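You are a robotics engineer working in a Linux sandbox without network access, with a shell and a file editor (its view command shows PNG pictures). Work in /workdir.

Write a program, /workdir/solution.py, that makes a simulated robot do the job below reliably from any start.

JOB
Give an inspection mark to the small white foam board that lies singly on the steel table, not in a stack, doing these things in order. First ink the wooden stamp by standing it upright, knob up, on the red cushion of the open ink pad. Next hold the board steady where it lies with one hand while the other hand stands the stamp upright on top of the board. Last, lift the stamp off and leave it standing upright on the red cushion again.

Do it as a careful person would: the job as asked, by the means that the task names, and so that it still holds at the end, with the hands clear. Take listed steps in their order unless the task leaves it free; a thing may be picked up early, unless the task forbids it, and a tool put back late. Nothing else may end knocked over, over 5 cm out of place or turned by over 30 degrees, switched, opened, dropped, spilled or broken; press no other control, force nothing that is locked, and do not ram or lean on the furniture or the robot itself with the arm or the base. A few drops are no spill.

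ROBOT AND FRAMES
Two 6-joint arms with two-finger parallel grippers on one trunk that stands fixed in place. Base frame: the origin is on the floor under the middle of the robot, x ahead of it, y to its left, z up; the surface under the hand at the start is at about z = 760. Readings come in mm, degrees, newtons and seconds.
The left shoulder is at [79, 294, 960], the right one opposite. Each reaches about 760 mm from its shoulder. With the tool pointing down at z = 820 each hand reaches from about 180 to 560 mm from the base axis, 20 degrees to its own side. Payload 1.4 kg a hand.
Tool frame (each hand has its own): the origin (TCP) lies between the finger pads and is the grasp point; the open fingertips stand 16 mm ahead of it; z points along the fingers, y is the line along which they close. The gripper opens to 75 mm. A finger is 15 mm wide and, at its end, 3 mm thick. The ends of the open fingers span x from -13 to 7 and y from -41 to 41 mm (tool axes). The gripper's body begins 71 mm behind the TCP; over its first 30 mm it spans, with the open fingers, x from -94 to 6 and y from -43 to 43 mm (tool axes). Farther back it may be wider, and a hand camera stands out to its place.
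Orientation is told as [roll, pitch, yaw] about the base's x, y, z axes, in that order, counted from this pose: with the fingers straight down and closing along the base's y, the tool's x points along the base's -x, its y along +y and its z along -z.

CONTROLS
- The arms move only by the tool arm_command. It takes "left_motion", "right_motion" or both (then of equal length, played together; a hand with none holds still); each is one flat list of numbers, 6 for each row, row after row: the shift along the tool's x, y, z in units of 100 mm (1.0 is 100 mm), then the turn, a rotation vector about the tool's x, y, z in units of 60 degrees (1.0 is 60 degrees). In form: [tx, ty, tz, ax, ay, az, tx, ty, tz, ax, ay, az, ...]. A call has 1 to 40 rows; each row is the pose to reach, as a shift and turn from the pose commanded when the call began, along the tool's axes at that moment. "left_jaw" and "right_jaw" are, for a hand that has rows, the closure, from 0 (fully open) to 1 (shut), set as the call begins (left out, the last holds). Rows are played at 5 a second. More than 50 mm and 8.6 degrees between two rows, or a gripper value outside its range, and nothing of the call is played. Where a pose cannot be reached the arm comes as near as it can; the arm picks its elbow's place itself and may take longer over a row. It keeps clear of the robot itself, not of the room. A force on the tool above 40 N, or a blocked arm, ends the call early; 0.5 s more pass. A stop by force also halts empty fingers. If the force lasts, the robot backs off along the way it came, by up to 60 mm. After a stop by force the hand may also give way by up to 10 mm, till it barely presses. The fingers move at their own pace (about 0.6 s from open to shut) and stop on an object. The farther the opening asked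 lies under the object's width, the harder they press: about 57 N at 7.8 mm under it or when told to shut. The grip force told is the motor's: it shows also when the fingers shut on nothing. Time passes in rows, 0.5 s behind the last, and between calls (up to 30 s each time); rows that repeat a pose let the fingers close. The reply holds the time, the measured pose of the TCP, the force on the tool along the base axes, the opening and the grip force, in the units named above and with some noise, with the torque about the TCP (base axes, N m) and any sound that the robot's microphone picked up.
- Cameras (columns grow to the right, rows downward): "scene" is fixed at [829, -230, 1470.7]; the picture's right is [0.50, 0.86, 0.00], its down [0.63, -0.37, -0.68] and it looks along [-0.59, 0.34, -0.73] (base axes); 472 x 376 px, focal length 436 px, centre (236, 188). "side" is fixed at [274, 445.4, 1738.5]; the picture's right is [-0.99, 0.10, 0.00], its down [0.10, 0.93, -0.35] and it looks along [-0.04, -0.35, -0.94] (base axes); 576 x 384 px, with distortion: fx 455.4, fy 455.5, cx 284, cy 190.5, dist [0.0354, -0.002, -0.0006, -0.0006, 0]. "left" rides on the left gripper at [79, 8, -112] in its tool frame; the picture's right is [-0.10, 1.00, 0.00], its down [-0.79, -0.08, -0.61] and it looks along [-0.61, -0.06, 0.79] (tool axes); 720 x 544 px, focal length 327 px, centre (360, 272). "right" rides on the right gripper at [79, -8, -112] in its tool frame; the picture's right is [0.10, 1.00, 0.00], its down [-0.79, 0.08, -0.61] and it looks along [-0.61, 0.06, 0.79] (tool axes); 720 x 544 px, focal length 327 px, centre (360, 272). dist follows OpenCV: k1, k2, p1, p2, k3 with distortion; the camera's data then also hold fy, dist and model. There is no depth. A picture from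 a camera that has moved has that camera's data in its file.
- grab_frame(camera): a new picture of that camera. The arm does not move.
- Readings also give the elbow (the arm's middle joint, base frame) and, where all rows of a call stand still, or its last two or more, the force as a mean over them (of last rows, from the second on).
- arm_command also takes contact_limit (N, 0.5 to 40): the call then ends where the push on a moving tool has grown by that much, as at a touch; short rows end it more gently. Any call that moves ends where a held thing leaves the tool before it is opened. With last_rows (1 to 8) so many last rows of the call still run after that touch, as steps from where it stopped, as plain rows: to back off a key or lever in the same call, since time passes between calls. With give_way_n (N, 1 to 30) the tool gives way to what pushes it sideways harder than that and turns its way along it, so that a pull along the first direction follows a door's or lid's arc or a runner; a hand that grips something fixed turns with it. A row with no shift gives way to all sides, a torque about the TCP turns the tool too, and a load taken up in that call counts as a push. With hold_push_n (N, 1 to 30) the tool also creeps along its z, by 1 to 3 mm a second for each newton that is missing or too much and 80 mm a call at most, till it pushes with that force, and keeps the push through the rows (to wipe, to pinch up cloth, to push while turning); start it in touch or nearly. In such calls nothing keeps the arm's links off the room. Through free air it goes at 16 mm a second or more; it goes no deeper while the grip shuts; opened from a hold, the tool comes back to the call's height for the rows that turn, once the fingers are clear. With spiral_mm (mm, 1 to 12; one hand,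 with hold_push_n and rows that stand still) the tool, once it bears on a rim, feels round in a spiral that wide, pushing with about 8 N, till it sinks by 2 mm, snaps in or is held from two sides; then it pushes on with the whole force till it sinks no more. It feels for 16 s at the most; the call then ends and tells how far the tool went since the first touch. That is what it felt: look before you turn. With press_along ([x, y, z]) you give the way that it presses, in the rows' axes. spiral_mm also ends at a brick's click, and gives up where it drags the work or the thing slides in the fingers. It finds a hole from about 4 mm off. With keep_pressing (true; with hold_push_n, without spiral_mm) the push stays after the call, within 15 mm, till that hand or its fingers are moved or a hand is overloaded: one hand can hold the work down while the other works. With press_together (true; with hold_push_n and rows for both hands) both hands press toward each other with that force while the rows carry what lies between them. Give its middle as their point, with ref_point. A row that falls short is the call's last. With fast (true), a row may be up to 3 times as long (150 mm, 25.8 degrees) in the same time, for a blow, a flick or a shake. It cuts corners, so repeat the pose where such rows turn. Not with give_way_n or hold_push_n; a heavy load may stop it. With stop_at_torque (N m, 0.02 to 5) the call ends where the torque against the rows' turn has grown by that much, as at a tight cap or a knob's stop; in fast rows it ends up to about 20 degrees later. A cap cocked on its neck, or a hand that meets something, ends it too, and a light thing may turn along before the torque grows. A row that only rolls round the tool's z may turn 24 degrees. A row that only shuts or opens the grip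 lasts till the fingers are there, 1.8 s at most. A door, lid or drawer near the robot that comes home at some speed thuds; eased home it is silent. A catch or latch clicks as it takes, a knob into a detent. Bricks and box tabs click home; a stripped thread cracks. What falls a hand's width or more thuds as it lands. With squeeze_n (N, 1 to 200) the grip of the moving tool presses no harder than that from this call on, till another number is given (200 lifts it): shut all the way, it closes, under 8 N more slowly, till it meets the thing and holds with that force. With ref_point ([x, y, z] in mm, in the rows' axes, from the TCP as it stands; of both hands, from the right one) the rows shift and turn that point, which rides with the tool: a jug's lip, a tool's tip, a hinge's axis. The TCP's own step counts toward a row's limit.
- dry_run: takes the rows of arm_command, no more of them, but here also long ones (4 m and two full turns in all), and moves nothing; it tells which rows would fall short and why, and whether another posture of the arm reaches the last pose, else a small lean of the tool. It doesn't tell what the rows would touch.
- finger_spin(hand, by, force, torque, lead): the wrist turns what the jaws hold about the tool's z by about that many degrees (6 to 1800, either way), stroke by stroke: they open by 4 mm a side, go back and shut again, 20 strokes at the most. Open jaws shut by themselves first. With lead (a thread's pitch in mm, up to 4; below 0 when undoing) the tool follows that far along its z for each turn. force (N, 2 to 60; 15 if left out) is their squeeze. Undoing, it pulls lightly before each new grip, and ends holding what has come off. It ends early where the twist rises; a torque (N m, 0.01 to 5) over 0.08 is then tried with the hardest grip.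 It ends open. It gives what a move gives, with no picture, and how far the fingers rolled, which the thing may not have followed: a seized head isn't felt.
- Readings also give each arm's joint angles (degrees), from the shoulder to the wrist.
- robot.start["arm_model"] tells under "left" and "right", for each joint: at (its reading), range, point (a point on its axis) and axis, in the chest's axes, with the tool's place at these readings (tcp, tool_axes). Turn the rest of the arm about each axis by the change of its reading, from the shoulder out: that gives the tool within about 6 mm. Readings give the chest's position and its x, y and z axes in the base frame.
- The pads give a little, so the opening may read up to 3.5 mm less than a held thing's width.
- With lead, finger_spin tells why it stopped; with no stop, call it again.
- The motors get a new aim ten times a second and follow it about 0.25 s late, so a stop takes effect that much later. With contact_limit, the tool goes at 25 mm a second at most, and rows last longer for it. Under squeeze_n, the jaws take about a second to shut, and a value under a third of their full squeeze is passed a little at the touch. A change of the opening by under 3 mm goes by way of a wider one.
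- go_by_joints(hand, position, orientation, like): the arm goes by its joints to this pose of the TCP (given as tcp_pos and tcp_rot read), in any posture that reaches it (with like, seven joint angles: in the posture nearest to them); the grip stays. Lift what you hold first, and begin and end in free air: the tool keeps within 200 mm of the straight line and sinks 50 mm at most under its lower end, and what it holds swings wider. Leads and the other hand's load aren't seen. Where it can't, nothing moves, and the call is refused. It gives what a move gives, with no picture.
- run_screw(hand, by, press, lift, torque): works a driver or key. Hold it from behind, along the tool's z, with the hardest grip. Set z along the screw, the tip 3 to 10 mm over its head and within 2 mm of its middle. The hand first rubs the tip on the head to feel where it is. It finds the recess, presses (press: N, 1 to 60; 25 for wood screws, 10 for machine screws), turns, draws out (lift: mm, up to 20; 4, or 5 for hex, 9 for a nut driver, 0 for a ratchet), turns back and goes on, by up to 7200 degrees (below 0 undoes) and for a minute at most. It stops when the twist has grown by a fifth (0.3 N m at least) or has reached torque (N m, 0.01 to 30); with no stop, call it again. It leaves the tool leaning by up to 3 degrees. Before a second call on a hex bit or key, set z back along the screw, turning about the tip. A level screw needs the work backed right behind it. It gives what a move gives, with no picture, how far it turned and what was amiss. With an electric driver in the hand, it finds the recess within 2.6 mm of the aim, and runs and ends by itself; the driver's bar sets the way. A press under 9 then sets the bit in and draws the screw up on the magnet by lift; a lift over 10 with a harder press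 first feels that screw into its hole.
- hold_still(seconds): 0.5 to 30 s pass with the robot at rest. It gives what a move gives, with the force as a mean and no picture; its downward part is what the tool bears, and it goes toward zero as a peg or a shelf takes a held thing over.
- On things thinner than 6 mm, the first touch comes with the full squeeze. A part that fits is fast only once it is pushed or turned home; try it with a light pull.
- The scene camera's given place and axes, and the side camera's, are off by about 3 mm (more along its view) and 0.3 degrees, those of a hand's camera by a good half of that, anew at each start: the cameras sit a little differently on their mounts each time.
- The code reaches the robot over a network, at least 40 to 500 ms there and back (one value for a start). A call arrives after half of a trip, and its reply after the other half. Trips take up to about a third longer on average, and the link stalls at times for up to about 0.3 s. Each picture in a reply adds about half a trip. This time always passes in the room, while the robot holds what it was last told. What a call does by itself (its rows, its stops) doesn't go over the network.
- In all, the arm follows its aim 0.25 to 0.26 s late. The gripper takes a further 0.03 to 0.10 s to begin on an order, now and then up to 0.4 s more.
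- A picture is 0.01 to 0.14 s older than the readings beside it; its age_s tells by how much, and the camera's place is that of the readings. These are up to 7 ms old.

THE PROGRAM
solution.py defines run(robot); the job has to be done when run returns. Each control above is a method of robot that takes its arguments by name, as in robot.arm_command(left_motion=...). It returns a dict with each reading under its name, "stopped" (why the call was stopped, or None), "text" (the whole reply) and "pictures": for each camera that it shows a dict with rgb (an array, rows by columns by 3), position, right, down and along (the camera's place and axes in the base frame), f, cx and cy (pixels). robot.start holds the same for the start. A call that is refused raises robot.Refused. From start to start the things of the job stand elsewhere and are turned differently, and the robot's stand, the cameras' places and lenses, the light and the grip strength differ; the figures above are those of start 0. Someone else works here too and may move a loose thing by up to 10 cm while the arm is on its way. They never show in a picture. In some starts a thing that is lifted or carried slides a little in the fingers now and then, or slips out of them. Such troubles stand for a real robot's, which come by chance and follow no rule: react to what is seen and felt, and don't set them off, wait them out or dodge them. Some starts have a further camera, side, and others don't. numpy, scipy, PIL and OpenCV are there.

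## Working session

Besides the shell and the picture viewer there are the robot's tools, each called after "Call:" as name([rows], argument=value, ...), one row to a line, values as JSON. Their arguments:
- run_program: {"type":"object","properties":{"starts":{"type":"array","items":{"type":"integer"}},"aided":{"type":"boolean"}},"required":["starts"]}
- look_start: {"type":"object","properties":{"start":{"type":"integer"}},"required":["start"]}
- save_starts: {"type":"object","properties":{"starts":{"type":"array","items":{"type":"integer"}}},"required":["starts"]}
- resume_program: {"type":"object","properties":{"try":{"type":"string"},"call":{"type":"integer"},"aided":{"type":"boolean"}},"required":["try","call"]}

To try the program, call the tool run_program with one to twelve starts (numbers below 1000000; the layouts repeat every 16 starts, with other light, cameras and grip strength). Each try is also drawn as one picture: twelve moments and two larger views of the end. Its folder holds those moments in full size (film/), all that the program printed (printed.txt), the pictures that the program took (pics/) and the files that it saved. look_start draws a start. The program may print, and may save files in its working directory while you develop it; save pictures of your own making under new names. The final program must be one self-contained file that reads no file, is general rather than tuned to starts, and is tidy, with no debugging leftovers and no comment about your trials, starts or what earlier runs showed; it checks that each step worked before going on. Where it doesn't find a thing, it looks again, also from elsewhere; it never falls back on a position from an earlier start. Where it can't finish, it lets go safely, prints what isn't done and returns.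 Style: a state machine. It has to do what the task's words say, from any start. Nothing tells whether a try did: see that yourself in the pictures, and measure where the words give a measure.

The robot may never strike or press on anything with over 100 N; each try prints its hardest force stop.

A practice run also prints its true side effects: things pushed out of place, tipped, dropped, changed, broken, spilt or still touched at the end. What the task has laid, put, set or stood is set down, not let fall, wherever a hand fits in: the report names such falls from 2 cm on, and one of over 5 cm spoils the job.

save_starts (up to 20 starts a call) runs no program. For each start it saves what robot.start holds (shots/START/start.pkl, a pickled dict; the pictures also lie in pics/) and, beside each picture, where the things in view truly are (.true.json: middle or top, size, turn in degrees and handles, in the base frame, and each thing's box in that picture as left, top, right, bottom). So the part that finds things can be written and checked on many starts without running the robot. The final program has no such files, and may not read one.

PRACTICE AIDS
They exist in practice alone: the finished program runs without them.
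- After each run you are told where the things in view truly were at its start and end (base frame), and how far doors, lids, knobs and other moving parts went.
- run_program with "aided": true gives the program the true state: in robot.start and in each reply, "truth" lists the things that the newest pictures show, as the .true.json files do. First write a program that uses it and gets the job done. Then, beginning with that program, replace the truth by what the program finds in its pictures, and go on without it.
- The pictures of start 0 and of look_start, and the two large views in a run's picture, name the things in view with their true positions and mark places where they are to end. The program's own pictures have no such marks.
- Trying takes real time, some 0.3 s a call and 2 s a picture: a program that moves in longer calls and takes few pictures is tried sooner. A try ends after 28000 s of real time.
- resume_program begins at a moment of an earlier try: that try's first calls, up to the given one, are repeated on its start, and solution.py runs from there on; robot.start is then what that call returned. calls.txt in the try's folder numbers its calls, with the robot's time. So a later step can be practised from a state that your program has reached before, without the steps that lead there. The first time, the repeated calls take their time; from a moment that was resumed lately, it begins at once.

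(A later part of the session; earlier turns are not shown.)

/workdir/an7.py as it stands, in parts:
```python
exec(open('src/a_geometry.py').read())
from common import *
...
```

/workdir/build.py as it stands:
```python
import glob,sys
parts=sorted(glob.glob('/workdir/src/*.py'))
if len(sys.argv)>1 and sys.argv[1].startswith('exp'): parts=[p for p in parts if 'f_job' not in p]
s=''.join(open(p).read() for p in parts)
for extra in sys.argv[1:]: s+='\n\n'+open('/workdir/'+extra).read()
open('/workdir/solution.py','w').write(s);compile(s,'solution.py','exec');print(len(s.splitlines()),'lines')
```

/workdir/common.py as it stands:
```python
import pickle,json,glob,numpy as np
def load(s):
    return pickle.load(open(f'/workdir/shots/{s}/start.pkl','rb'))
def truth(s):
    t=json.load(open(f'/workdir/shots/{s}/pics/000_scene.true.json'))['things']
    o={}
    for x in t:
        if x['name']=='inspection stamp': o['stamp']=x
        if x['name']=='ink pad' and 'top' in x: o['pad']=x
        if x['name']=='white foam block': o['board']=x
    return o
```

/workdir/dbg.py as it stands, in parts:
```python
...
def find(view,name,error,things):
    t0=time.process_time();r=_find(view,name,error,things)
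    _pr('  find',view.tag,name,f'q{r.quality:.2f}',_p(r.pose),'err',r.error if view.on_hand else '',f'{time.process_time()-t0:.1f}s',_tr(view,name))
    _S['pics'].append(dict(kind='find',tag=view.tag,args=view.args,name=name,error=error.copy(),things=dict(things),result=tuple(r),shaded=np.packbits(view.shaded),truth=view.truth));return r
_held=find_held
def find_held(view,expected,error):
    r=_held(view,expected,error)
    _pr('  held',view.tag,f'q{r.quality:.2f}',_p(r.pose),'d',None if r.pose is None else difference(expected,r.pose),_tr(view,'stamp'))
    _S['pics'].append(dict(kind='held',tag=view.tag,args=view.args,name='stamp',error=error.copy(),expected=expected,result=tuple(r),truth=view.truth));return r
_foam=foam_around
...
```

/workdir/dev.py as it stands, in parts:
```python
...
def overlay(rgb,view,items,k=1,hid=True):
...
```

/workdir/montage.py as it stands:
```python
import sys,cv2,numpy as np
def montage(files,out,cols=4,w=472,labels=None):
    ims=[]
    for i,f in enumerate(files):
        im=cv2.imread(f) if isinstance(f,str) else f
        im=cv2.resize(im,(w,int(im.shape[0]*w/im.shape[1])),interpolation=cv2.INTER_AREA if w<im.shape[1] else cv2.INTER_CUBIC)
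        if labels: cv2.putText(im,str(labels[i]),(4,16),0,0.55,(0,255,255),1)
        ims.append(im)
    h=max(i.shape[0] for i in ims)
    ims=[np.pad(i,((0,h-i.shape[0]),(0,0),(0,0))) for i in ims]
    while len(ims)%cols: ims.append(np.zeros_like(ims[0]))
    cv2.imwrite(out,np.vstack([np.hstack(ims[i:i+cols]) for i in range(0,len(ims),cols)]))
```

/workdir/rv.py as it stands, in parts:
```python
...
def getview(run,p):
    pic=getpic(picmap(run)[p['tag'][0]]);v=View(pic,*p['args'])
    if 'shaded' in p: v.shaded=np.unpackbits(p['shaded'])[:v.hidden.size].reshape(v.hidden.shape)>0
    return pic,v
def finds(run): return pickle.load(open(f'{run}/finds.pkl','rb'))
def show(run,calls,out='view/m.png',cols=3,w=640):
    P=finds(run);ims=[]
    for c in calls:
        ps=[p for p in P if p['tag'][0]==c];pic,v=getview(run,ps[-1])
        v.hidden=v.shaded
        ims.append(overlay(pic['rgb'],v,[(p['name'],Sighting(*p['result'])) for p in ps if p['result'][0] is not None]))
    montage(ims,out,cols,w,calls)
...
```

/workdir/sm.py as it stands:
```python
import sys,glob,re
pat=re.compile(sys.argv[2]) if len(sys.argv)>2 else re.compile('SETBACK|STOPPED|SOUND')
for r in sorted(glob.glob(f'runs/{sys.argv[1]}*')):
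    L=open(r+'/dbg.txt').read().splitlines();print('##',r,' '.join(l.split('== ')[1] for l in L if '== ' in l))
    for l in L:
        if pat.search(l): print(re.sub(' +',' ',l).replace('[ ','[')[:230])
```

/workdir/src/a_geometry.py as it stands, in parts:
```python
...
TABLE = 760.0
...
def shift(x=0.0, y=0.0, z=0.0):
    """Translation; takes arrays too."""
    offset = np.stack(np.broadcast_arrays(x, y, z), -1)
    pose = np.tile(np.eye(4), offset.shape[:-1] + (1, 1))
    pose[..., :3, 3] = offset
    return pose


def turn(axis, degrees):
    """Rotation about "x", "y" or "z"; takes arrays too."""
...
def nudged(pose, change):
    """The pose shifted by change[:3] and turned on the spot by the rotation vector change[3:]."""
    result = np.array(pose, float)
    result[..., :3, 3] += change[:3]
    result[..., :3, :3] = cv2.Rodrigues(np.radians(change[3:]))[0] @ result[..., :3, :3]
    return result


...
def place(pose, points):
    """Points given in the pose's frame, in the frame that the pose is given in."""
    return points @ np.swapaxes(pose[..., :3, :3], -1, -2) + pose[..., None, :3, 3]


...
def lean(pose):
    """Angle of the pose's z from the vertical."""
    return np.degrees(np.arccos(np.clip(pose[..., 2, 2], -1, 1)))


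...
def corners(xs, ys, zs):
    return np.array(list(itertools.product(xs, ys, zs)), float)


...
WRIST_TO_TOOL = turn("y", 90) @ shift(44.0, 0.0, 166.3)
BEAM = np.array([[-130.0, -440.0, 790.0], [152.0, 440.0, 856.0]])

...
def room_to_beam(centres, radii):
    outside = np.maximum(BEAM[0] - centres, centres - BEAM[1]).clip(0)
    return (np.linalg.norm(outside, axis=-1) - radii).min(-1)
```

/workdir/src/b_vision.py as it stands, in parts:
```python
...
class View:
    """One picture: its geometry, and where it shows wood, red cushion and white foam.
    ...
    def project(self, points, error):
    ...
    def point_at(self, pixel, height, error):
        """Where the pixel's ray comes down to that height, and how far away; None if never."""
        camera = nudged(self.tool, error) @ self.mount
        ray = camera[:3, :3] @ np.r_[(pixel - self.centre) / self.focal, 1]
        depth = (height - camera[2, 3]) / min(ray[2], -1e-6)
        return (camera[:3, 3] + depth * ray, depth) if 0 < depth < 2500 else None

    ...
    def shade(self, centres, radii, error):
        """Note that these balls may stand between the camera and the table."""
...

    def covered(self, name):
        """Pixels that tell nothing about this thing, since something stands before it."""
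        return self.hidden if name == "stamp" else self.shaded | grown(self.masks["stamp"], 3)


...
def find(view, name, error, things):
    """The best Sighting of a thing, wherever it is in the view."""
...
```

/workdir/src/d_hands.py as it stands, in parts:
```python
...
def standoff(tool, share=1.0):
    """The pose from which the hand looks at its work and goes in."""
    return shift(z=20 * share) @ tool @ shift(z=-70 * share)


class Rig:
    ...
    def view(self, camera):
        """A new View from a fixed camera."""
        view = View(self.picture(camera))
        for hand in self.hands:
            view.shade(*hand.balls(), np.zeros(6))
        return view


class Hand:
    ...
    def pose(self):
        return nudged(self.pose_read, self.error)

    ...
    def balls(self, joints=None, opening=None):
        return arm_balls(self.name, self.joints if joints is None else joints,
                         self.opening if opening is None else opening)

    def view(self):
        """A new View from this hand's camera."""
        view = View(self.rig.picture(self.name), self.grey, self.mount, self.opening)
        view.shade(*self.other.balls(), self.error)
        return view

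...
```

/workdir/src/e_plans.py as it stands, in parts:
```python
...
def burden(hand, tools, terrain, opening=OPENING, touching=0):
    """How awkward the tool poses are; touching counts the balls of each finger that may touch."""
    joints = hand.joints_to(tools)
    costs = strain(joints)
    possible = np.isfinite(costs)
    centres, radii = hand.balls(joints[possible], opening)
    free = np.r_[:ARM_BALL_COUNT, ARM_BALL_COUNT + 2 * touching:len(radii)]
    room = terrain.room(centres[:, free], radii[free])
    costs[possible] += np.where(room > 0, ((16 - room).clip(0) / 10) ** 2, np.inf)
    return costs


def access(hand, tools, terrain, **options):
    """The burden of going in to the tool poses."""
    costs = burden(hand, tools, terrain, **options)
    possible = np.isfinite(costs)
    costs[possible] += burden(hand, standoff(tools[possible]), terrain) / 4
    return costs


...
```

```bash
cd /workdir && python sm.py 012 'SETBACK|STOPPED|SOUND|foam'; python sm.py 012_start0 'find|SETBACK|== ' | head -50; python sm.py 012_start3 'find|SETBACK|== ' | grep -E 'board|=='
```

```text
## runs/012_start0 survey fetch fetch recover survey fetch recover survey fetch recover survey fetch ink hold hold mark put_back survey
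[11 t 23] !! SETBACK fetch the stamp is not where it was
[18 t 41] !! SETBACK fetch the stamp is not where it was
[24 t 57] !! SETBACK fetch the stamp is not where it was
[71 t 171] foam (71, 'left') True 225 1.0 | true [432.0, 28.0, 771.0] yaw 116.0 tilt 0 foot 754.0
## runs/012_start1 survey fetch ink hold mark put_back survey
[47 t 88] foam (47, 'left') True 337 1.0 | true [532.0, 86.0, 771.0] yaw -162.0 tilt 0 foot 754.0
## runs/012_start2 survey fetch ink hold mark put_back survey
[47 t 83] foam (47, 'left') True 189 1.0 | true [500.0, 19.0, 771.0] yaw 95.0 tilt 0 foot 754.0
## runs/012_start3 survey fetch ink hold hold mark put_back survey
[57 t 125] foam (57, 'left') True 441 1.0 | true [470.0, 21.0, 771.0] yaw -14.0 tilt 0 foot 754.0
## runs/012_start4 survey fetch ink hold mark put_back survey
[47 t 90] foam (47, 'left') True 437 1.0 | true [602.0, 16.0, 771.0] yaw 56.0 tilt 0 foot 754.0
## runs/012_start5 survey fetch ink hold mark put_back survey
[49 t 108] foam (49, 'left') True 401 1.0 | true [475.0, -55.0, 772.0] yaw 41.0 tilt 0 foot 755.0
## runs/012_start0 survey fetch fetch recover survey fetch recover survey fetch recover survey fetch ink hold hold mark put_back survey
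[0 t 0] == survey
[6 t 9] find (5, 'scene') board q0.99 [443.6 -61.7 794.1] yaw 116 lean 0.3 err 0.2s | true [443.0, -60.0, 777.0] yaw 117.0 tilt 0 foot 760.0
[6 t 9] find (5, 'scene') pad q0.97 [307.1 347.8 774.0] yaw 78 lean 0.1 err 0.1s | true [307.0, 349.0, 774.0] yaw -102.0 tilt None foot 0
[6 t 9] find (5, 'scene') stamp q0.85 [220.8 -31.1 760.0] yaw -2 lean 0.1 err 0.5s | true [221.0, -30.0, 798.0] yaw 1.0 tilt 0 foot 760.0
[6 t 9] find (6, 'side') stamp q0.78 [216.2 -26.1 760.0] yaw -1 lean 0.0 err 0.7s | true [221.0, -30.0, 798.0] yaw 1.0 tilt 0 foot 760.0
[6 t 9] == fetch
[9 t 19] find (9, 'left') stamp q0.74 [230.1 -40.9 760.3] yaw 4 lean 13.3 err [-0.0 0.0 -0.1 0.3 1.3 -0.0] 0.9s | true [221.0, -30.0, 798.0] yaw 1.0 tilt 0 foot 760.0
[9 t 19] == fetch
[11 t 23] find (11, 'left') stamp q0.48 [232.7 -39.7 759.2] yaw -17 lean 14.1 err [-0.0 0.0 0.4 -0.2 1.0 0.0] 0.7s | true [221.0, -30.0, 798.0] yaw 1.0 tilt 0 foot 760.0
[11 t 23] !! SETBACK fetch the stamp is not where it was
[11 t 23] == recover
[11 t 23] == survey
[14 t 29] find (13, 'scene') board q0.99 [443.6 -61.7 794.2] yaw 116 lean 0.3 err 0.2s | true [443.0, -60.0, 777.0] yaw 117.0 tilt 0 foot 760.0
[14 t 29] find (13, 'scene') pad q0.96 [307.0 347.8 774.0] yaw 78 lean 0.1 err 0.1s | true [307.0, 349.0, 774.0] yaw -102.0 tilt None foot 0
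[14 t 29] find (13, 'scene') stamp q0.88 [220.9 -31.1 760.0] yaw -2 lean 0.1 err 0.4s | true [221.0, -30.0, 798.0] yaw 1.0 tilt 0 foot 760.0
[14 t 29] find (14, 'side') stamp q0.78 [216.5 -26.3 760.0] yaw -2 lean 0.0 err 0.7s | true [221.0, -30.0, 798.0] yaw 1.0 tilt 0 foot 760.0
[14 t 29] == fetch
[16 t 37] find (16, 'left') stamp q0.56 [221.0 -33.7 759.9] yaw -2 lean 0.1 err [-0.0 1.5 1.8 2.4 -2.3 1.1] 0.9s | true [221.0, -30.0, 798.0] yaw 1.0 tilt 0 foot 760.0
[18 t 41] find (18, 'left') stamp q0.59 [315.7 -83.8 771.0] yaw 77 lean 93.9 err [-0.0 1.5 4.6 0.6 -7.6 1.1] 0.8s | true [221.0, -30.0, 798.0] yaw 1.0 tilt 0 foot 760.0
[18 t 41] !! SETBACK fetch the stamp is not where it was
[18 t 41] == recover
[18 t 41] == survey
[22 t 50] find (21, 'scene') board q0.99 [443.6 -61.7 794.2] yaw 116 lean 0.3 err 0.2s | true [443.0, -60.0, 777.0] yaw 117.0 tilt 0 foot 760.0
[22 t 50] find (21, 'scene') pad q0.96 [307.0 347.9 774.0] yaw 78 lean 0.1 err 0.1s | true [307.0, 349.0, 774.0] yaw -102.0 tilt None foot 0
[22 t 50] find (21, 'scene') stamp q0.86 [220.9 -31.0 760.0] yaw -2 lean 0.1 err 0.4s | true [221.0, -30.0, 798.0] yaw 1.0 tilt 0 foot 760.0
[22 t 50] find (22, 'side') stamp q0.89 [216.6 -33.2 759.6] yaw 6 lean 6.8 err 0.5s | true [221.0, -30.0, 798.0] yaw 1.0 tilt 0 foot 760.0
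[22 t 50] == fetch
[24 t 57] find (24, 'left') stamp q0.49 [223.6 -35.9 760.0] yaw -6 lean 0.0 err [-0.0 1.5 2.2 2.0 -2.7 1.1] 0.8s | true [221.0, -30.0, 798.0] yaw 1.0 tilt 0 foot 760.0
[24 t 57] !! SETBACK fetch the stamp is not where it was
[24 t 57] == recover
[24 t 57] == survey
[27 t 63] find (26, 'scene') board q0.99 [443.7 -61.7 794.3] yaw 116 lean 0.3 err 0.1s | true [443.0, -60.0, 777.0] yaw 117.0 tilt 0 foot 760.0
[27 t 63] find (26, 'scene') pad q0.96 [307.0 347.8 774.0] yaw 78 lean 0.1 err 0.1s | true [307.0, 349.0, 774.0] yaw -102.0 tilt None foot 0
[27 t 63] find (26, 'scene') stamp q0.88 [220.8 -31.1 760.0] yaw -2 lean 0.1 err 0.4s | true [221.0, -30.0, 798.0] yaw 1.0 tilt 0 foot 760.0
[27 t 63] find (27, 'side') stamp q0.87 [216.3 -34.1 759.3] yaw 4 lean 7.5 err 0.8s | true [221.0, -30.0, 798.0] yaw 1.0 tilt 0 foot 760.0
[27 t 63] == fetch
[29 t 70] find (29, 'left') stamp q0.96 [220.2 -34.1 760.0] yaw -1 lean 0.1 err [0.3 3.2 1.3 2.5 -2.0 0.1] 0.2s | true [221.0, -30.0, 798.0] yaw 1.0 tilt 0 foot 760.0
[31 t 74] find (31, 'left') stamp q0.56 [221.3 -34.5 760.0] yaw -1 lean 0.0 err [-0.3 3.4 0.3 2.2 -1.9 -0.3] 0.9s | true [221.0, -30.0, 798.0] yaw 1.0 tilt 0 foot 760.0
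[34 t 80] == ink
[36 t 89] find (36, 'left') pad q0.85 [306.5 352.8 773.9] yaw 77 lean 0.2 err [-0.0 0.7 1.2 2.3 1.9 0.8] 0.2s | true [307.0, 349.0, 774.0] yaw -102.0 tilt None foot 0
[42 t 99] == hold
[46 t 112] find (46, 'right') board q0.97 [440.3 -57.7 794.4] yaw 117 lean 0.2 err [1.9 -2.3 -1.9 -2.4 0.9 -2.9] 0.1s | true [443.0, -60.0, 777.0] yaw 117.0 tilt 0 foot 760.0
[49 t 119] find (49, 'right') board q0.75 [416.1 23.0 794.1] yaw 115 lean 0.2 err [1.9 -2.3 -4.1 -4.4 6.2 -2.9] 0.3s | true [432.0, 29.0, 777.0] yaw 116.0 tilt 0 foot 760.0
[49 t 119] == hold
[53 t 134] find (53, 'right') board q0.94 [421.2 25.9 794.0] yaw 117 lean 0.2 err [-1.0 -3.9 -3.5 -4.1 4.9 -1.4] 0.1s | true [432.0, 29.0, 777.0] yaw 116.0 tilt 0 foot 760.0
[56 t 141] find (56, 'right') board q0.92 [422.8 28.9 794.1] yaw 117 lean 0.1 err [-1.9 -5.5 -4.9 -3.8 3.3 -1.3] 0.1s | true [432.0, 29.0, 777.0] yaw 116.0 tilt 0 foot 760.0
[61 t 150] == mark
[63 t 154] find (63, 'left') stamp q0.99 [308.1 351.3 774.0] yaw 77 lean 0.2 err [0.3 1.9 3.5 0.9 1.1 0.9] 0.1s | true [305.0, 350.0, 812.0] yaw 78.0 tilt 0 foot 774.0
[65 t 157] find (65, 'left') stamp q0.95 [308.2 353.4 774.0] yaw 78 lean 0.0 err [0.2 0.7 3.5 0.7 0.9 0.7] 0.1s | true [305.0, 350.0, 812.0] yaw 78.0 tilt 0 foot 774.0
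[0 t 0] == survey
[6 t 8] find (5, 'scene') board q0.98 [554.3 -15.3 794.0] yaw 165 lean 0.1 err 0.2s | true [555.0, -12.0, 777.0] yaw -15.0 tilt 0 foot 760.0
[6 t 8] == fetch
[16 t 26] == ink
[24 t 38] == hold
[28 t 56] find (28, 'right') board q0.82 [554.2 -9.2 794.1] yaw 167 lean 0.4 err [0.0 -3.4 -3.1 0.3 4.4 -1.4] 0.4s | true [555.0, -12.0, 777.0] yaw -15.0 tilt 0 foot 760.0
[31 t 63] find (31, 'right') board q0.75 [468.3 23.4 794.0] yaw 167 lean 0.1 err [0.0 -3.4 -4.2 0.2 4.7 -1.4] 0.2s | true [469.0, 21.0, 777.0] yaw -14.0 tilt 0 foot 760.0
[31 t 63] == hold
[36 t 89] find (36, 'right') board q1.00 [464.8 22.7 794.0] yaw 166 lean 0.1 err [2.0 -3.1 -3.5 0.3 4.9 -2.2] 0.2s | true [469.0, 21.0, 777.0] yaw -14.0 tilt 0 foot 760.0
[39 t 95] find (39, 'right') board q0.95 [463.7 24.9 794.0] yaw 166 lean 0.0 err [2.6 -4.3 -2.7 -0.1 4.8 -2.3] 0.1s | true [469.0, 21.0, 777.0] yaw -14.0 tilt 0 foot 760.0
[44 t 103] == mark
[73 t 146] == put_back
[83 t 161] == survey
[90 t 180] find (89, 'scene') board q0.99 [469.2 18.7 794.0] yaw 166 lean 0.1 err 0.1s | true [470.0, 22.0, 777.0] yaw -14.0 tilt 0 foot 760.0
```

```bash
cd /workdir && python - <<'E'
from rv import *
show('runs/012_start0',[9,11,16,18,24,31],cols=3,w=640)
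E
```

```text
(no output)
```

View /workdir/view/m.png

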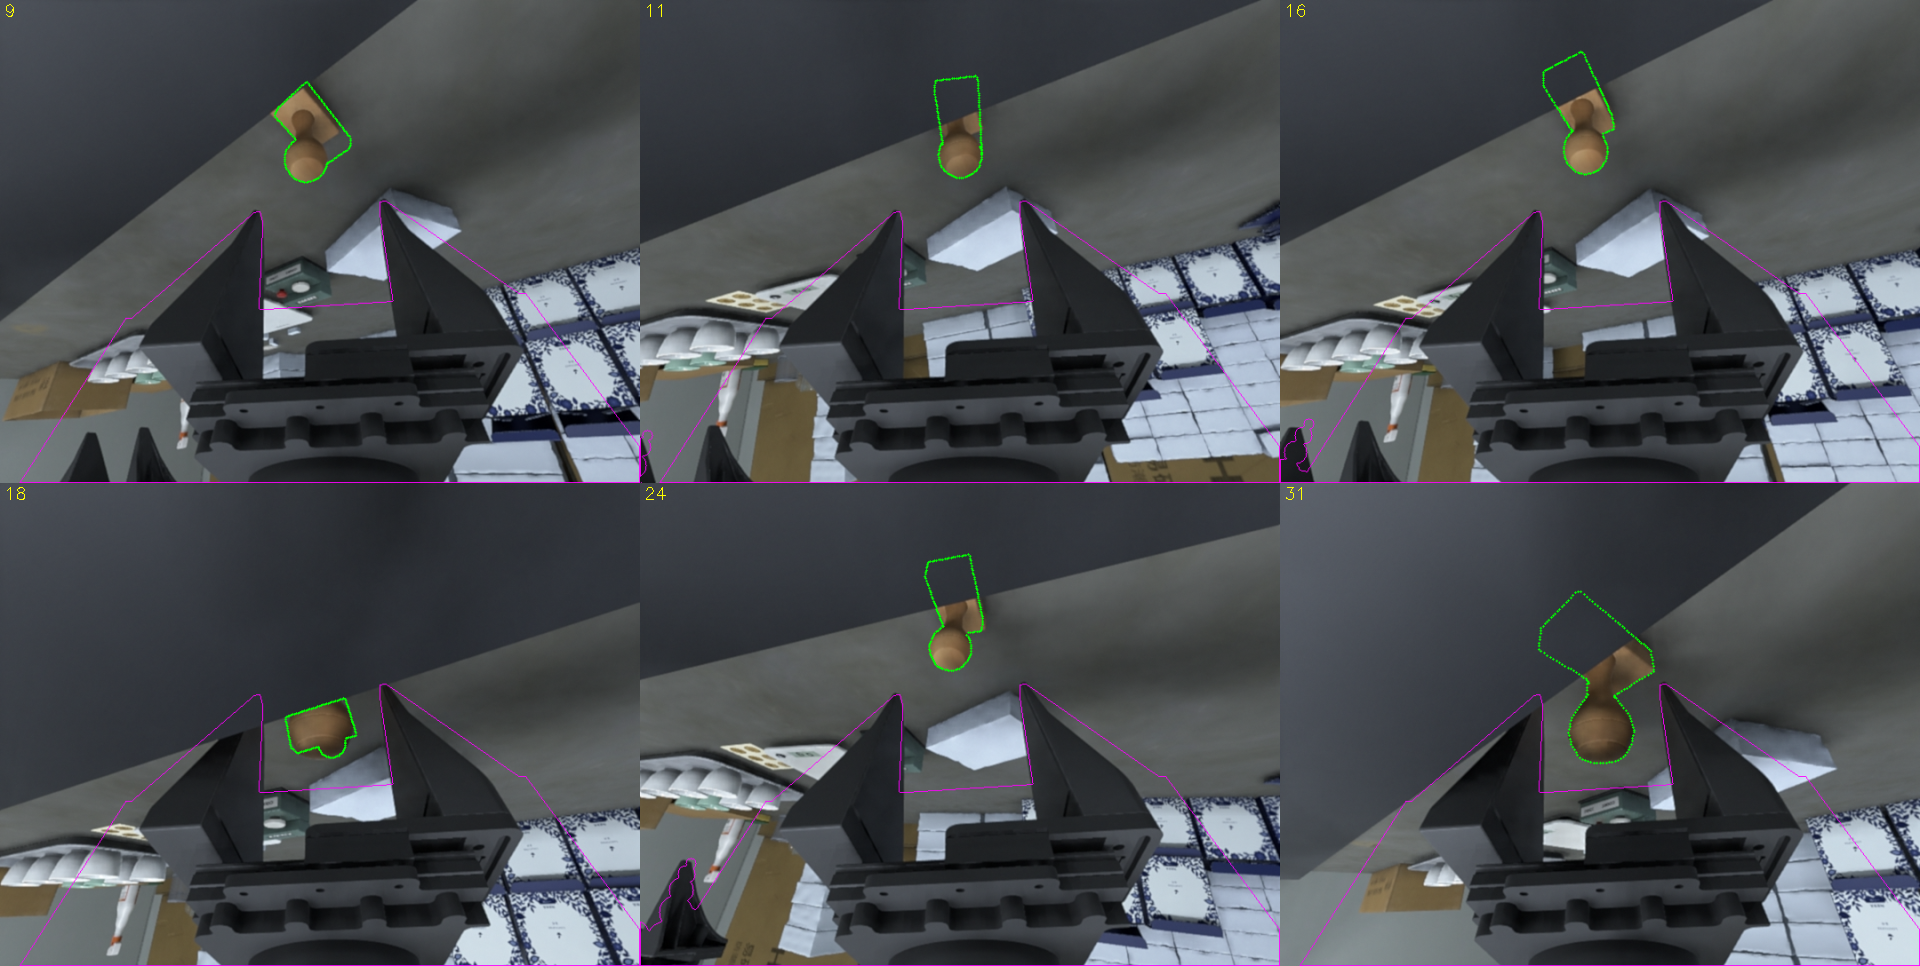

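```bash
cd /workdir && python - <<'E'
from rv import *
run='runs/012_start0';P=finds(run)
# pixel pairs on the beam's edge read from the montage (scaled 720/640)
S=720/640
edges={9:[(0,320),(415,0)],11:[(0,238),(630,0)],16:[(0,232),(470,0)],18:[(0,332),(640,119)],24:[(0,196),(640,43)],31:[(0,405),(570,0)]}
err=np.array([0,3,1.3,2.4,-2,0.1])
A=[];B=[]
for c,e in edges.items():
    p=[p for p in P if p['tag'][0]==c][-1];pic,v=getview(run,p)
    cam=nudged(v.tool,err)@v.mount
    r=[cam[:3,:3]@np.r_[(np.array(q)*S-v.centre)/v.focal,1] for q in e]
    n=np.cross(*r);n/=np.linalg.norm(n)
    print(c,cam[:3,3].round(),n.round(3),'x at z856',[v.point_at(np.array(q)*S,856,err)[0].round() if v.point_at(np.array(q)*S,856,err) else None for q in e])
    A.append([n[0],n[2]]);B.append(n[0]*cam[0,3]+n[2]*cam[2,3])
print(np.linalg.lstsq(np.array(A),np.array(B),rcond=None)[0])
import json
for s in range(16):
    t=json.load(open(glob.glob(f'shots/{s}/pics/*scene*.true.json')[0]));t=t['things'] if isinstance(t,dict) else t
    print(s,[(x['name'][:9],x.get('centre',x.get('top'))[:2]) for x in t if x['name'] in('inspection stamp','white foam block') or (x['name']=='ink pad' and 'top' in x)])
E
```

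```text
9 [ 104.0   48.0  983.0] [ 0.9 -0.0  0.4] x at z856 [array([ 152.0, -415.0,  856.0]), array([ 166.0,   59.0,  856.0])]
11 [  73.0    5.0  969.0] [ 0.8 -0.0  0.6] x at z856 [array([ 156.0, -231.0,  856.0]), array([ 172.0,  108.0,  856.0])]
16 [  92.0   26.0  979.0] [ 0.9 -0.0  0.5] x at z856 [array([ 151.0, -232.0,  856.0]), array([ 164.0,   64.0,  856.0])]
18 [ 121.0   19.0  898.0] [ 0.6 -0.0  0.8] x at z856 [array([ 171.0, -176.0,  856.0]), array([ 173.0,   52.0,  856.0])]
24 [  85.0   36.0  974.0] [ 0.8 -0.0  0.6] x at z856 [array([ 159.0, -254.0,  856.0]), array([ 171.0,  113.0,  856.0])]
31 [ 139.0   46.0  896.0] [ 0.8 -0.0  0.6] x at z856 [array([ 143.0, -694.0,  856.0]), array([ 170.0,   57.0,  856.0])]
[ 158.4  868.0]
0 [('inspectio', [221.0, -30.0]), ('ink pad', [307.0, 349.0]), ('white foa', [443.0, -60.0])]
1 [('inspectio', [445.0, -92.0]), ('ink pad', [377.0, 333.0]), ('white foa', [531.0, 86.0])]
2 [('inspectio', [392.0, -122.0]), ('ink pad', [454.0, 217.0]), ('white foa', [501.0, 18.0])]
3 [('inspectio', [332.0, 33.0]), ('ink pad', [289.0, 178.0]), ('white foa', [555.0, -12.0])]
4 [('inspectio', [399.0, -188.0]), ('ink pad', [406.0, 181.0]), ('white foa', [601.0, 16.0])]
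5 [('inspectio', [327.0, -67.0]), ('ink pad', [283.0, 274.0]), ('white foa', [475.0, -54.0])]
6 [('inspectio', [291.0, -136.0]), ('ink pad', [290.0, 237.0]), ('white foa', [342.0, 8.0])]
7 [('inspectio', [251.0, -32.0]), ('ink pad', [381.0, 232.0]), ('white foa', [368.0, 63.0])]
8 [('inspectio', [339.0, -83.0]), ('ink pad', [348.0, 233.0]), ('white foa', [449.0, 26.0])]
9 [('inspectio', [269.0, -109.0]), ('ink pad', [321.0, 32.0]), ('white foa', [536.0, -35.0])]
10 [('inspectio', [314.0, -274.0]), ('ink pad', [380.0, 50.0]), ('white foa', [571.0, 50.0])]
11 [('inspectio', [434.0, -161.0]), ('ink pad', [390.0, 252.0]), ('white foa', [421.0, 15.0])]
12 [('inspectio', [290.0, -143.0]), ('ink pad', [357.0, 263.0]), ('white foa', [446.0, -55.0])]
13 [('inspectio', [395.0, -15.0]), ('ink pad', [414.0, 201.0]), ('white foa', [550.0, -4.0])]
14 [('inspectio', [387.0, -210.0]), ('ink pad', [262.0, 211.0]), ('white foa', [531.0, -106.0])]
15 [('inspectio', [357.0, -186.0]), ('ink pad', [419.0, 249.0]), ('white foa', [496.0, -132.0])]
```

```bash
cd /workdir && cat dev.py | head -40; python - <<'E'
from dev import *
st=pickle.load(open('shots/0/start.pkl','rb'))
ims=[]
for cam in('scene','side'):
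    pic=st['pictures'][cam];v=View(pic);S=3
    im=cv2.resize(np.clip(pic['rgb'].astype(float)*1.6,0,255).astype(np.uint8),None,fx=S,fy=S,interpolation=cv2.INTER_CUBIC)
    for (x,z),col in (((152,856),(255,0,0)),((162,866),(0,255,0))):
        px=v.project(corners((x,),range(-440,441,40),(z,)),np.zeros(6))
        for p in px: cv2.circle(im,tuple(((p+0.5)*S).astype(int)),2,col,-1)
    ims.append(im[:700,:1100] if cam=='scene' else im[:700,500:1600])
cv2.imwrite('view/m.png',np.hstack(ims)[...,::-1])
E
```

```text
import glob
for f in sorted(glob.glob('/workdir/src/*.py')): exec(compile(open(f).read(),f,'exec'))
from common import load,truth
from montage import montage
import pickle,time,kin
np.set_printoptions(precision=1,suppress=True,linewidth=170,floatmode='fixed',sign=' ')
def rd(d,h):
    T=np.eye(4);T[:3,:3]=kin.rpy2R(d[h+'_tcp_rot']);T[:3,3]=d[h+'_tcp_pos'];return T
def tposes(t):
    o={}
    if 'stamp' in t: o['stamp']=shift(*t['stamp']['centre'][:2],t['stamp']['foot_top_z'][0])@turn('z',t['stamp']['yaw'])
    if 'pad' in t: o['pad']=shift(*t['pad']['top'])@turn('z',t['pad']['yaw'])
    if 'board' in t: o['board']=shift(*t['board']['centre'][:2],794)@turn('z',t['board']['yaw'])
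    return o
def overlay(rgb,view,items,k=1,hid=True):
    im=cv2.resize(np.ascontiguousarray(rgb[...,::-1]),None,fx=k,fy=k,interpolation=cv2.INTER_CUBIC)
    for name,s in items:
        if s is None: continue
        P,n=outline(view,SHAPES[name].face,s.pose,s.error)
        for u in view.project(place(s.pose,P),s.error): cv2.circle(im,tuple(((u+.5)*k).clip(-5000,5000).astype(int)),1,(0,255,0),-1)
    if hid: cv2.drawContours(im,cv2.findContours(cv2.resize(view.hidden.astype(np.uint8),None,fx=k,fy=k),cv2.RETR_LIST,cv2.CHAIN_APPROX_NONE)[0],-1,(255,0,255),1)
    return im
```

View /workdir/view/m.png

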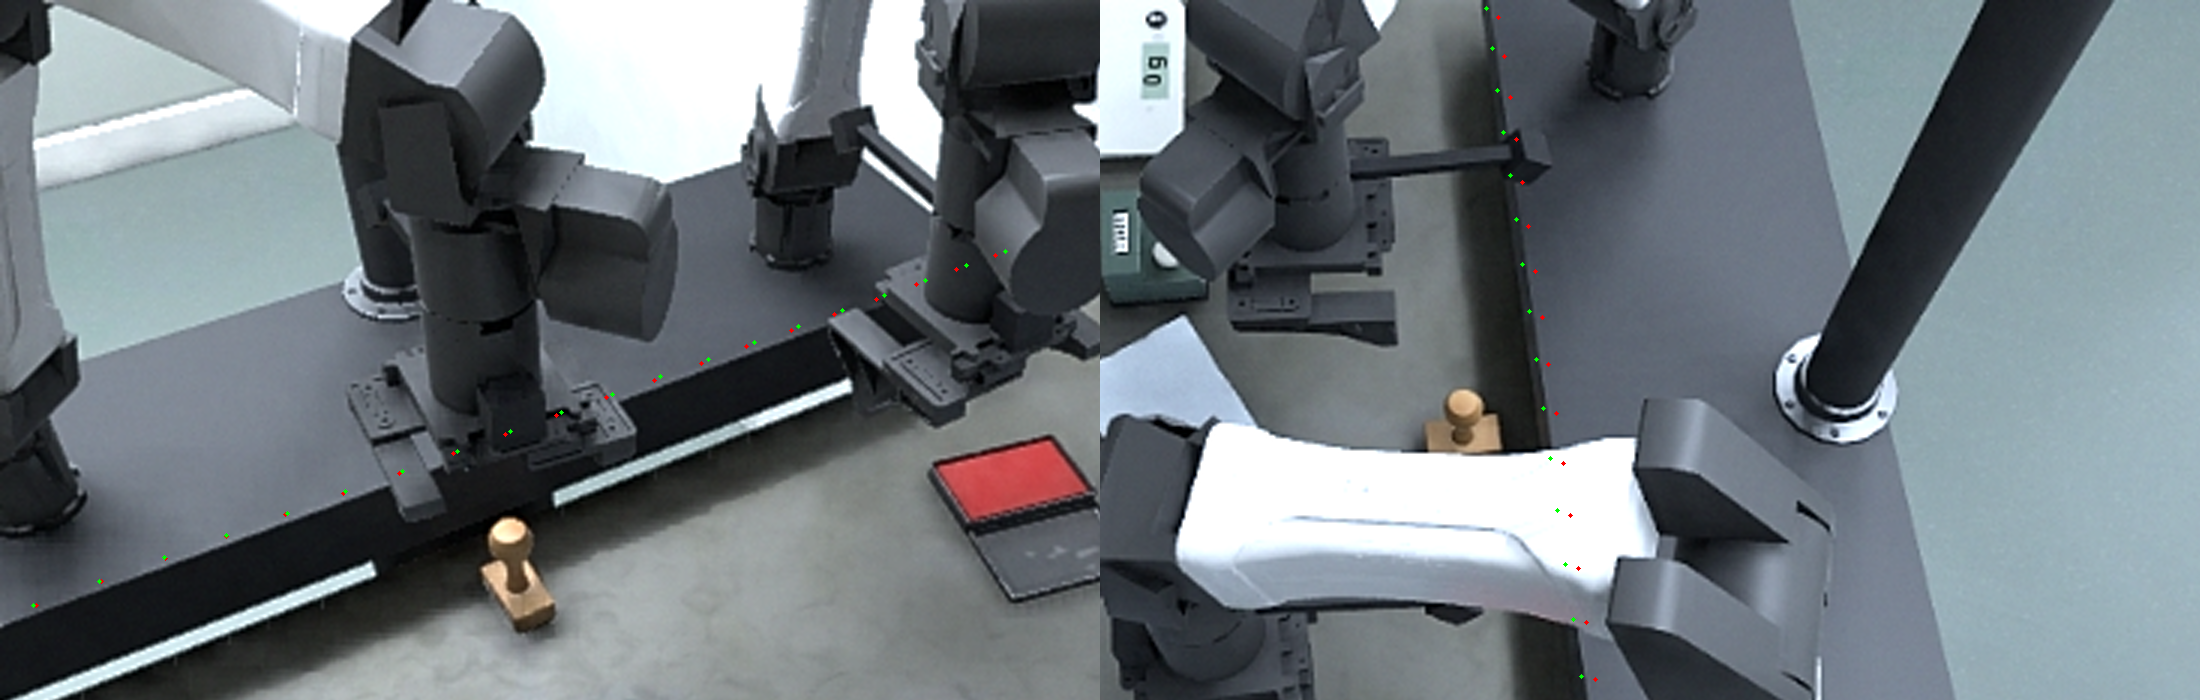

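```bash
cd /workdir && cat > ed.py <<'E'
def sub(f,a,b,n=1):
    f={'a':'src/a_geometry.py','b':'src/b_vision.py','c':'src/c_terrain.py','d':'src/d_hands.py','e':'src/e_plans.py','f':'src/f_job.py'}.get(f,f)
    s=open(f).read();assert s.count(a)>=1,(f,a);open(f,'w').write(s.replace(a,b,n))
E
python - <<'E'
from ed import sub
sub('a','[152.0, 440.0, 856.0]])','[162.0, 440.0, 853.0]])   # the arms stand on it')
sub('a','''    return (np.linalg.norm(outside, axis=-1) - radii).min(-1)''','''    return (np.linalg.norm(outside, axis=-1) - radii).min(-1)


def beam_shadow(camera):
    """The x up to which the beam hides the table from a camera at that place."""
    x, z = camera[..., 0], camera[..., 2]
    return x + (BEAM[1, 0] - x).clip(0) * (z - TABLE) / (z - BEAM[1, 2]).clip(1) - (x - BEAM[1, 0]).clip(0)''')
sub('b','''    def covered(self, name):''','''    def hide_beam(self, error):
        """Note where the robot's beam stands before the table."""
        camera = nudged(self.tool, error) @ self.mount
        to_edge = BEAM[1] + (5, 0, 0) - camera[:3, 3]
        normal = np.array([to_edge[2], 0, -to_edge[0]]) @ camera[:3, :3]
        x, y = ((np.arange(size) - centre) / focal
                for size, centre, focal in zip(self.size, self.centre, self.focal))
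        self.hidden |= normal[0] * x + normal[1] * y[:, None] + normal[2] > 0
        self.shaded |= self.hidden

    def covered(self, name):''')
sub('d','''        view.shade(*self.other.balls(), self.error)
''','''        view.hide_beam(self.error)
        view.shade(*self.other.balls(), self.error)
''')
sub('e','''    costs[possible] += np.where(room > 0, ((16 - room).clip(0) / 10) ** 2, np.inf)
    return costs
''','''    costs[possible] += np.where(room > 0, ((16 - room).clip(0) / 10) ** 2, np.inf)
    return costs


def blindness(hand, tools, work):
    """The cost of the beam hiding the work (its x) from the hand's camera at the tool poses."""
    hidden = beam_shadow((tools @ hand.mount)[..., :3, 3]) - (work - 45)
    return np.minimum(hidden.clip(0) / 12, 4) ** 2
''')
sub('e','''    costs[possible] += burden(hand, standoff(tools[possible]), terrain) / 4
''','''    tools, work = tools[possible], tools[possible][:, 0, 3]
    costs[possible] += (burden(hand, standoff(tools), terrain) / 4 + blindness(hand, tools, work)
                        + blindness(hand, standoff(tools), work))
''')
s=open('dbg.py').read()
s=s.replace("shaded=np.packbits(view.shaded),","shaded=np.packbits(view.shaded),hidden=np.packbits(view.hidden),").replace("expected=expected,","expected=expected,hidden=np.packbits(view.hidden),")
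open('dbg.py','w').write(s)
sub('rv.py',"    return pic,v","    if 'hidden' in p: v.hidden=np.unpackbits(p['hidden'])[:v.hidden.size].reshape(v.hidden.shape)>0\n    return pic,v")
E
cat t_plan.py; python t_plan.py 2>&1 | cut -c1-220
python - <<'E'
from rv import *
run='runs/012_start0';P=finds(run);ims=[]
for c in [9,11,16,18,24,31]:
    p=[p for p in P if p['tag'][0]==c][-1];pic,v=getview(run,p);v.hide_beam(p['error'])
    th=dict(p['things']);th['stamp']=shift(220.9,-31,760)@turn('z',-2)
    r=find(v,'stamp',p['error'],th);print(c,r.quality,r.pose[:3,3],lean(r.pose),r.error)
    ims.append(overlay(pic['rgb'],v,[('stamp',r)]))
montage(ims,'view/m.png',3,500)
E
```

```text
from dev import *
import sys
class FakeRobot:
    Refused=ValueError
    def __init__(s,n): s.start=load(n)
def azt(T):
    z=T[:3,2];return np.array([np.degrees(np.arctan2(z[1],z[0])),lean(T@FINGERS_DOWN),np.degrees(np.arcsin(T[2,1])),np.degrees(np.arcsin(T[2,0]))]).round()
if __name__=='__main__':
  for s in range(16):
    rig=Rig(FakeRobot(s));T=tposes(truth(s));cl=clutter_in(View(rig.readings['pictures']['scene']),T)&(CELLS[...,1]<-150)&(CELLS[...,0]>400)
    t0=time.time();out=[]
    for i in range(3):
        ter=Terrain(T,cl,['stamp']);tr,last=plan_transfer(rig.hands,T,ter);out.append(f"{tr.hand.name[0]} c{tr.cost:.1f} {azt(T['stamp']@tr.grip)[:2]}->{azt(tr.goal@tr.grip)[:1]}{'' if last else tr.goal[:2,3]}");T['stamp']=tr.goal
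        if last: break
    t1=time.time();m=plan_marking(rig.hands,T,ter,Terrain(T,cl));h=m.stamper.other
    st=m.stamper.balls(m.stamper.joints_to(T['board']@m.mark@m.grip),OPENING);hb=h.balls(h.joints_to(T['board']@m.hold),0)
    print(s,*out,f'{t1-t0:.1f}s |',m.stamper.name[0],round(m.cost,1),azt(T['board']@m.mark@m.grip)[:2],m.mark[:2,3],'hold',place(m.hold,FINGERTIP)[0,:2],azt(T['board']@m.hold),'room',room_between(st,hb).round(),f'{time.time()-t1:.1f}s')
0 l c0.3 [-129.0   30.0]->[-52.0] 0.1s | l 2.1 [-83.0  45.0] [24.0 -8.0] hold [-58.0  33.0] [-78.0   0.0  -0.0  -0.0] room 33.0 3.7s
1 l c0.1 [-65.0  30.0]->[ 41.0] 0.1s | l 2.9 [-2.0 30.0] [-24.0  -8.0] hold [ 58.0  33.0] [ 108.0   40.0    0.0   40.0] room 31.0 3.5s
2 l c0.1 [-60.0  30.0]->[ 25.0] 0.1s | l 2.0 [  5.0  20.0] [ 24.0   8.0] hold [-58.0  33.0] [ 110.0   40.0    0.0   40.0] room 36.0 2.9s
3 l c0.0 [-27.0  20.0]->[-61.0] 0.1s | l 3.6 [-55.0  38.0] [-24.0   8.0] hold [ 58.0 -33.0] [ 75.0  40.0   0.0 -40.0] room 31.0 4.3s
4 r c0.4 [ 59.0  38.0]->[ 39.0] 0.1s | l 3.8 [-44.0  38.0] [ 24.0   8.0] hold [-58.0 -33.0] [ 56.0  50.0   0.0 -50.0] room 28.0 3.1s
5 l c0.0 [-26.0  20.0]->[-50.0] 0.1s | l 2.7 [-89.0  38.0] [ 24.0   8.0] hold [-58.0 -33.0] [ 86.0  40.0   0.0 -40.0] room 32.0 4.1s
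6 l c0.0 [-89.0  20.0]->[-48.0] 0.1s | l 1.9 [-58.0  30.0] [-24.0   8.0] hold [ 58.0 -33.0] [ 132.0   40.0    0.0   40.0] room 38.0 10.3s
7 l c0.0 [-93.0  20.0]->[-11.0] 0.1s | l 1.4 [-45.0  45.0] [-24.0  -8.0] hold [ 58.0  33.0] [ 30.0  10.0   0.0 -10.0] room 38.0 7.7s
8 l c0.0 [-85.0  20.0]->[ 35.0] 0.1s | l 2.2 [-49.0  38.0] [24.0 -8.0] hold [-58.0  33.0] [ 96.0  40.0   0.0 -40.0] room 36.0 7.2s
9 l c0.0 [-29.0  20.0]->[-24.0] 0.1s | l 2.2 [-73.0  38.0] [24.0 -8.0] hold [-58.0  33.0] [ 72.0  40.0   0.0 -40.0] room 36.0 3.8s
10 r c0.0 [-28.0  20.0]->[ 96.0] 0.1s | r 2.9 [ 43.0  38.0] [ 24.0   8.0] hold [-58.0 -33.0] [-62.0  40.0   0.0 -40.0] room 28.0 4.2s
11 l c0.5 [-75.0  38.0]->[ 52.0] 0.1s | l 1.5 [-55.0  45.0] [-24.0   8.0] hold [ 58.0 -33.0] [ 20.0  10.0   0.0 -10.0] room 34.0 5.5s
12 l c0.0 [-94.0  20.0]->[-19.0] 0.1s | l 1.4 [-61.0  45.0] [24.0 -8.0] hold [-58.0  33.0] [ 19.0  10.0   0.0 -10.0] room 38.0 3.6s
13 l c0.0 [-42.0  20.0]->[-46.0] 0.1s | l 2.2 [-60.0  45.0] [24.0 -8.0] hold [-58.0  33.0] [ 50.0  30.0   0.0 -30.0] room 33.0 2.7s
14 r c0.1 [-39.0  30.0]->[ 102.0] 0.1s | l 4.0 [-90.0  52.0] [-24.0  -8.0] hold [ 58.0  33.0] [ 80.0  30.0   0.0 -30.0] room 39.0 5.1s
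15 l c0.1 [-51.0  30.0]->[-59.0] 0.0s | l 1.8 [-74.0  38.0] [-24.0  -8.0] hold [ 58.0  33.0] [  1.0  10.0   0.0 -10.0] room 28.0 0.8s
9 0.8772670854691754 [220.0 -34.6 760.0] 0.05531223082422995 [ 0.5  2.0  1.3  2.2 -2.1 -0.2]
11 0.8186023150661215 [221.2 -34.1 759.9] 0.1382681602785235 [-0.2  1.7  2.1  1.5 -2.3  0.1]
16 0.780440276897024 [221.0 -33.9 759.9] 0.1298171580386991 [-0.0  1.6  1.7  2.1 -2.3  1.0]
18 0.5868877156663728 [315.7 -83.8 771.0] 93.94072413898473 [-0.0  1.5  4.6  0.6 -7.6  1.1]
24 0.7050532654784636 [221.9 -32.4 760.0] 0.026866973828728255 [-0.6  2.3  2.6  3.6 -2.2  1.6]
31 0.7153035469967882 [221.5 -33.4 760.0] 0.04999412769078799 [-0.0  4.5  0.3  2.2 -1.9 -0.8]
```

View /workdir/view/m.png

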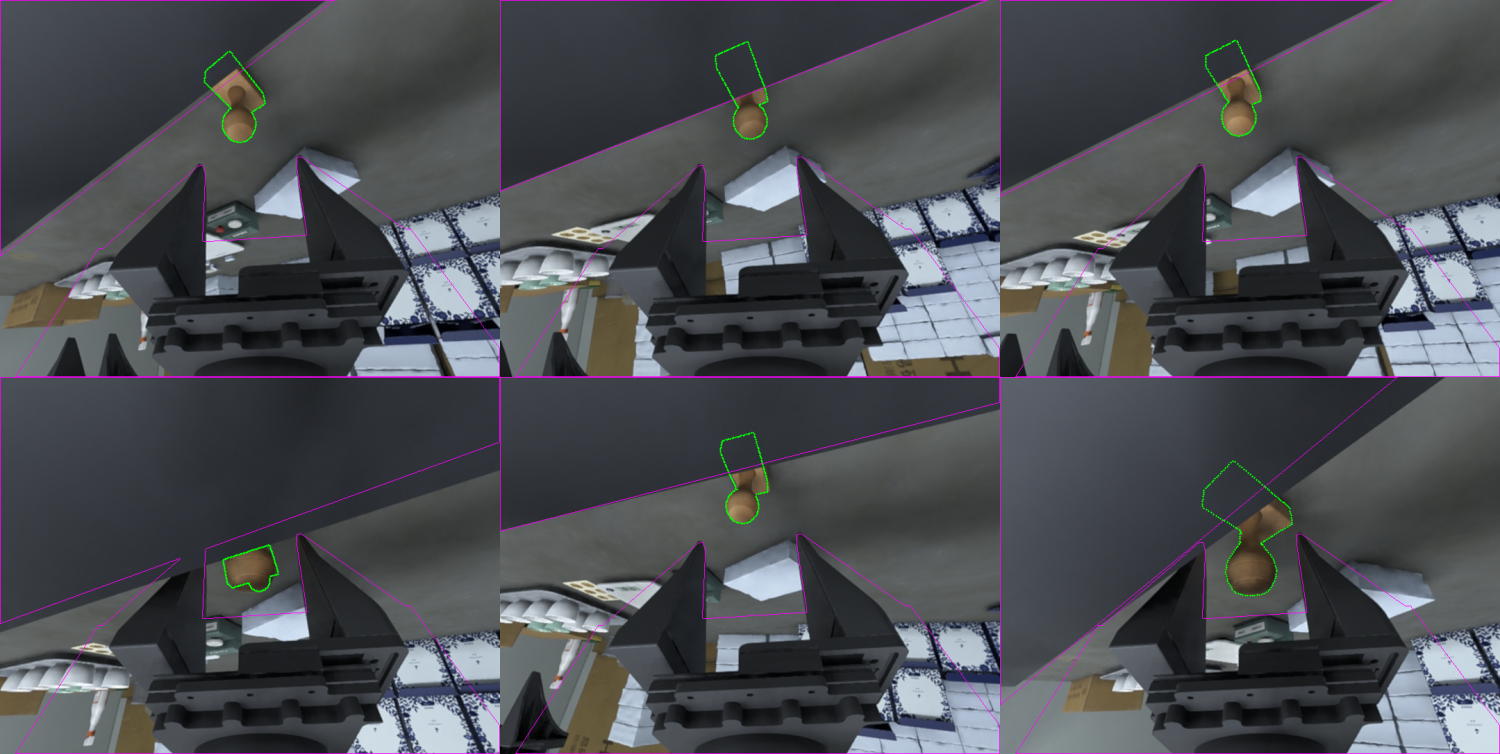

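```bash
cd /workdir && python build.py dbg.py
```

```text
1487 lines
```

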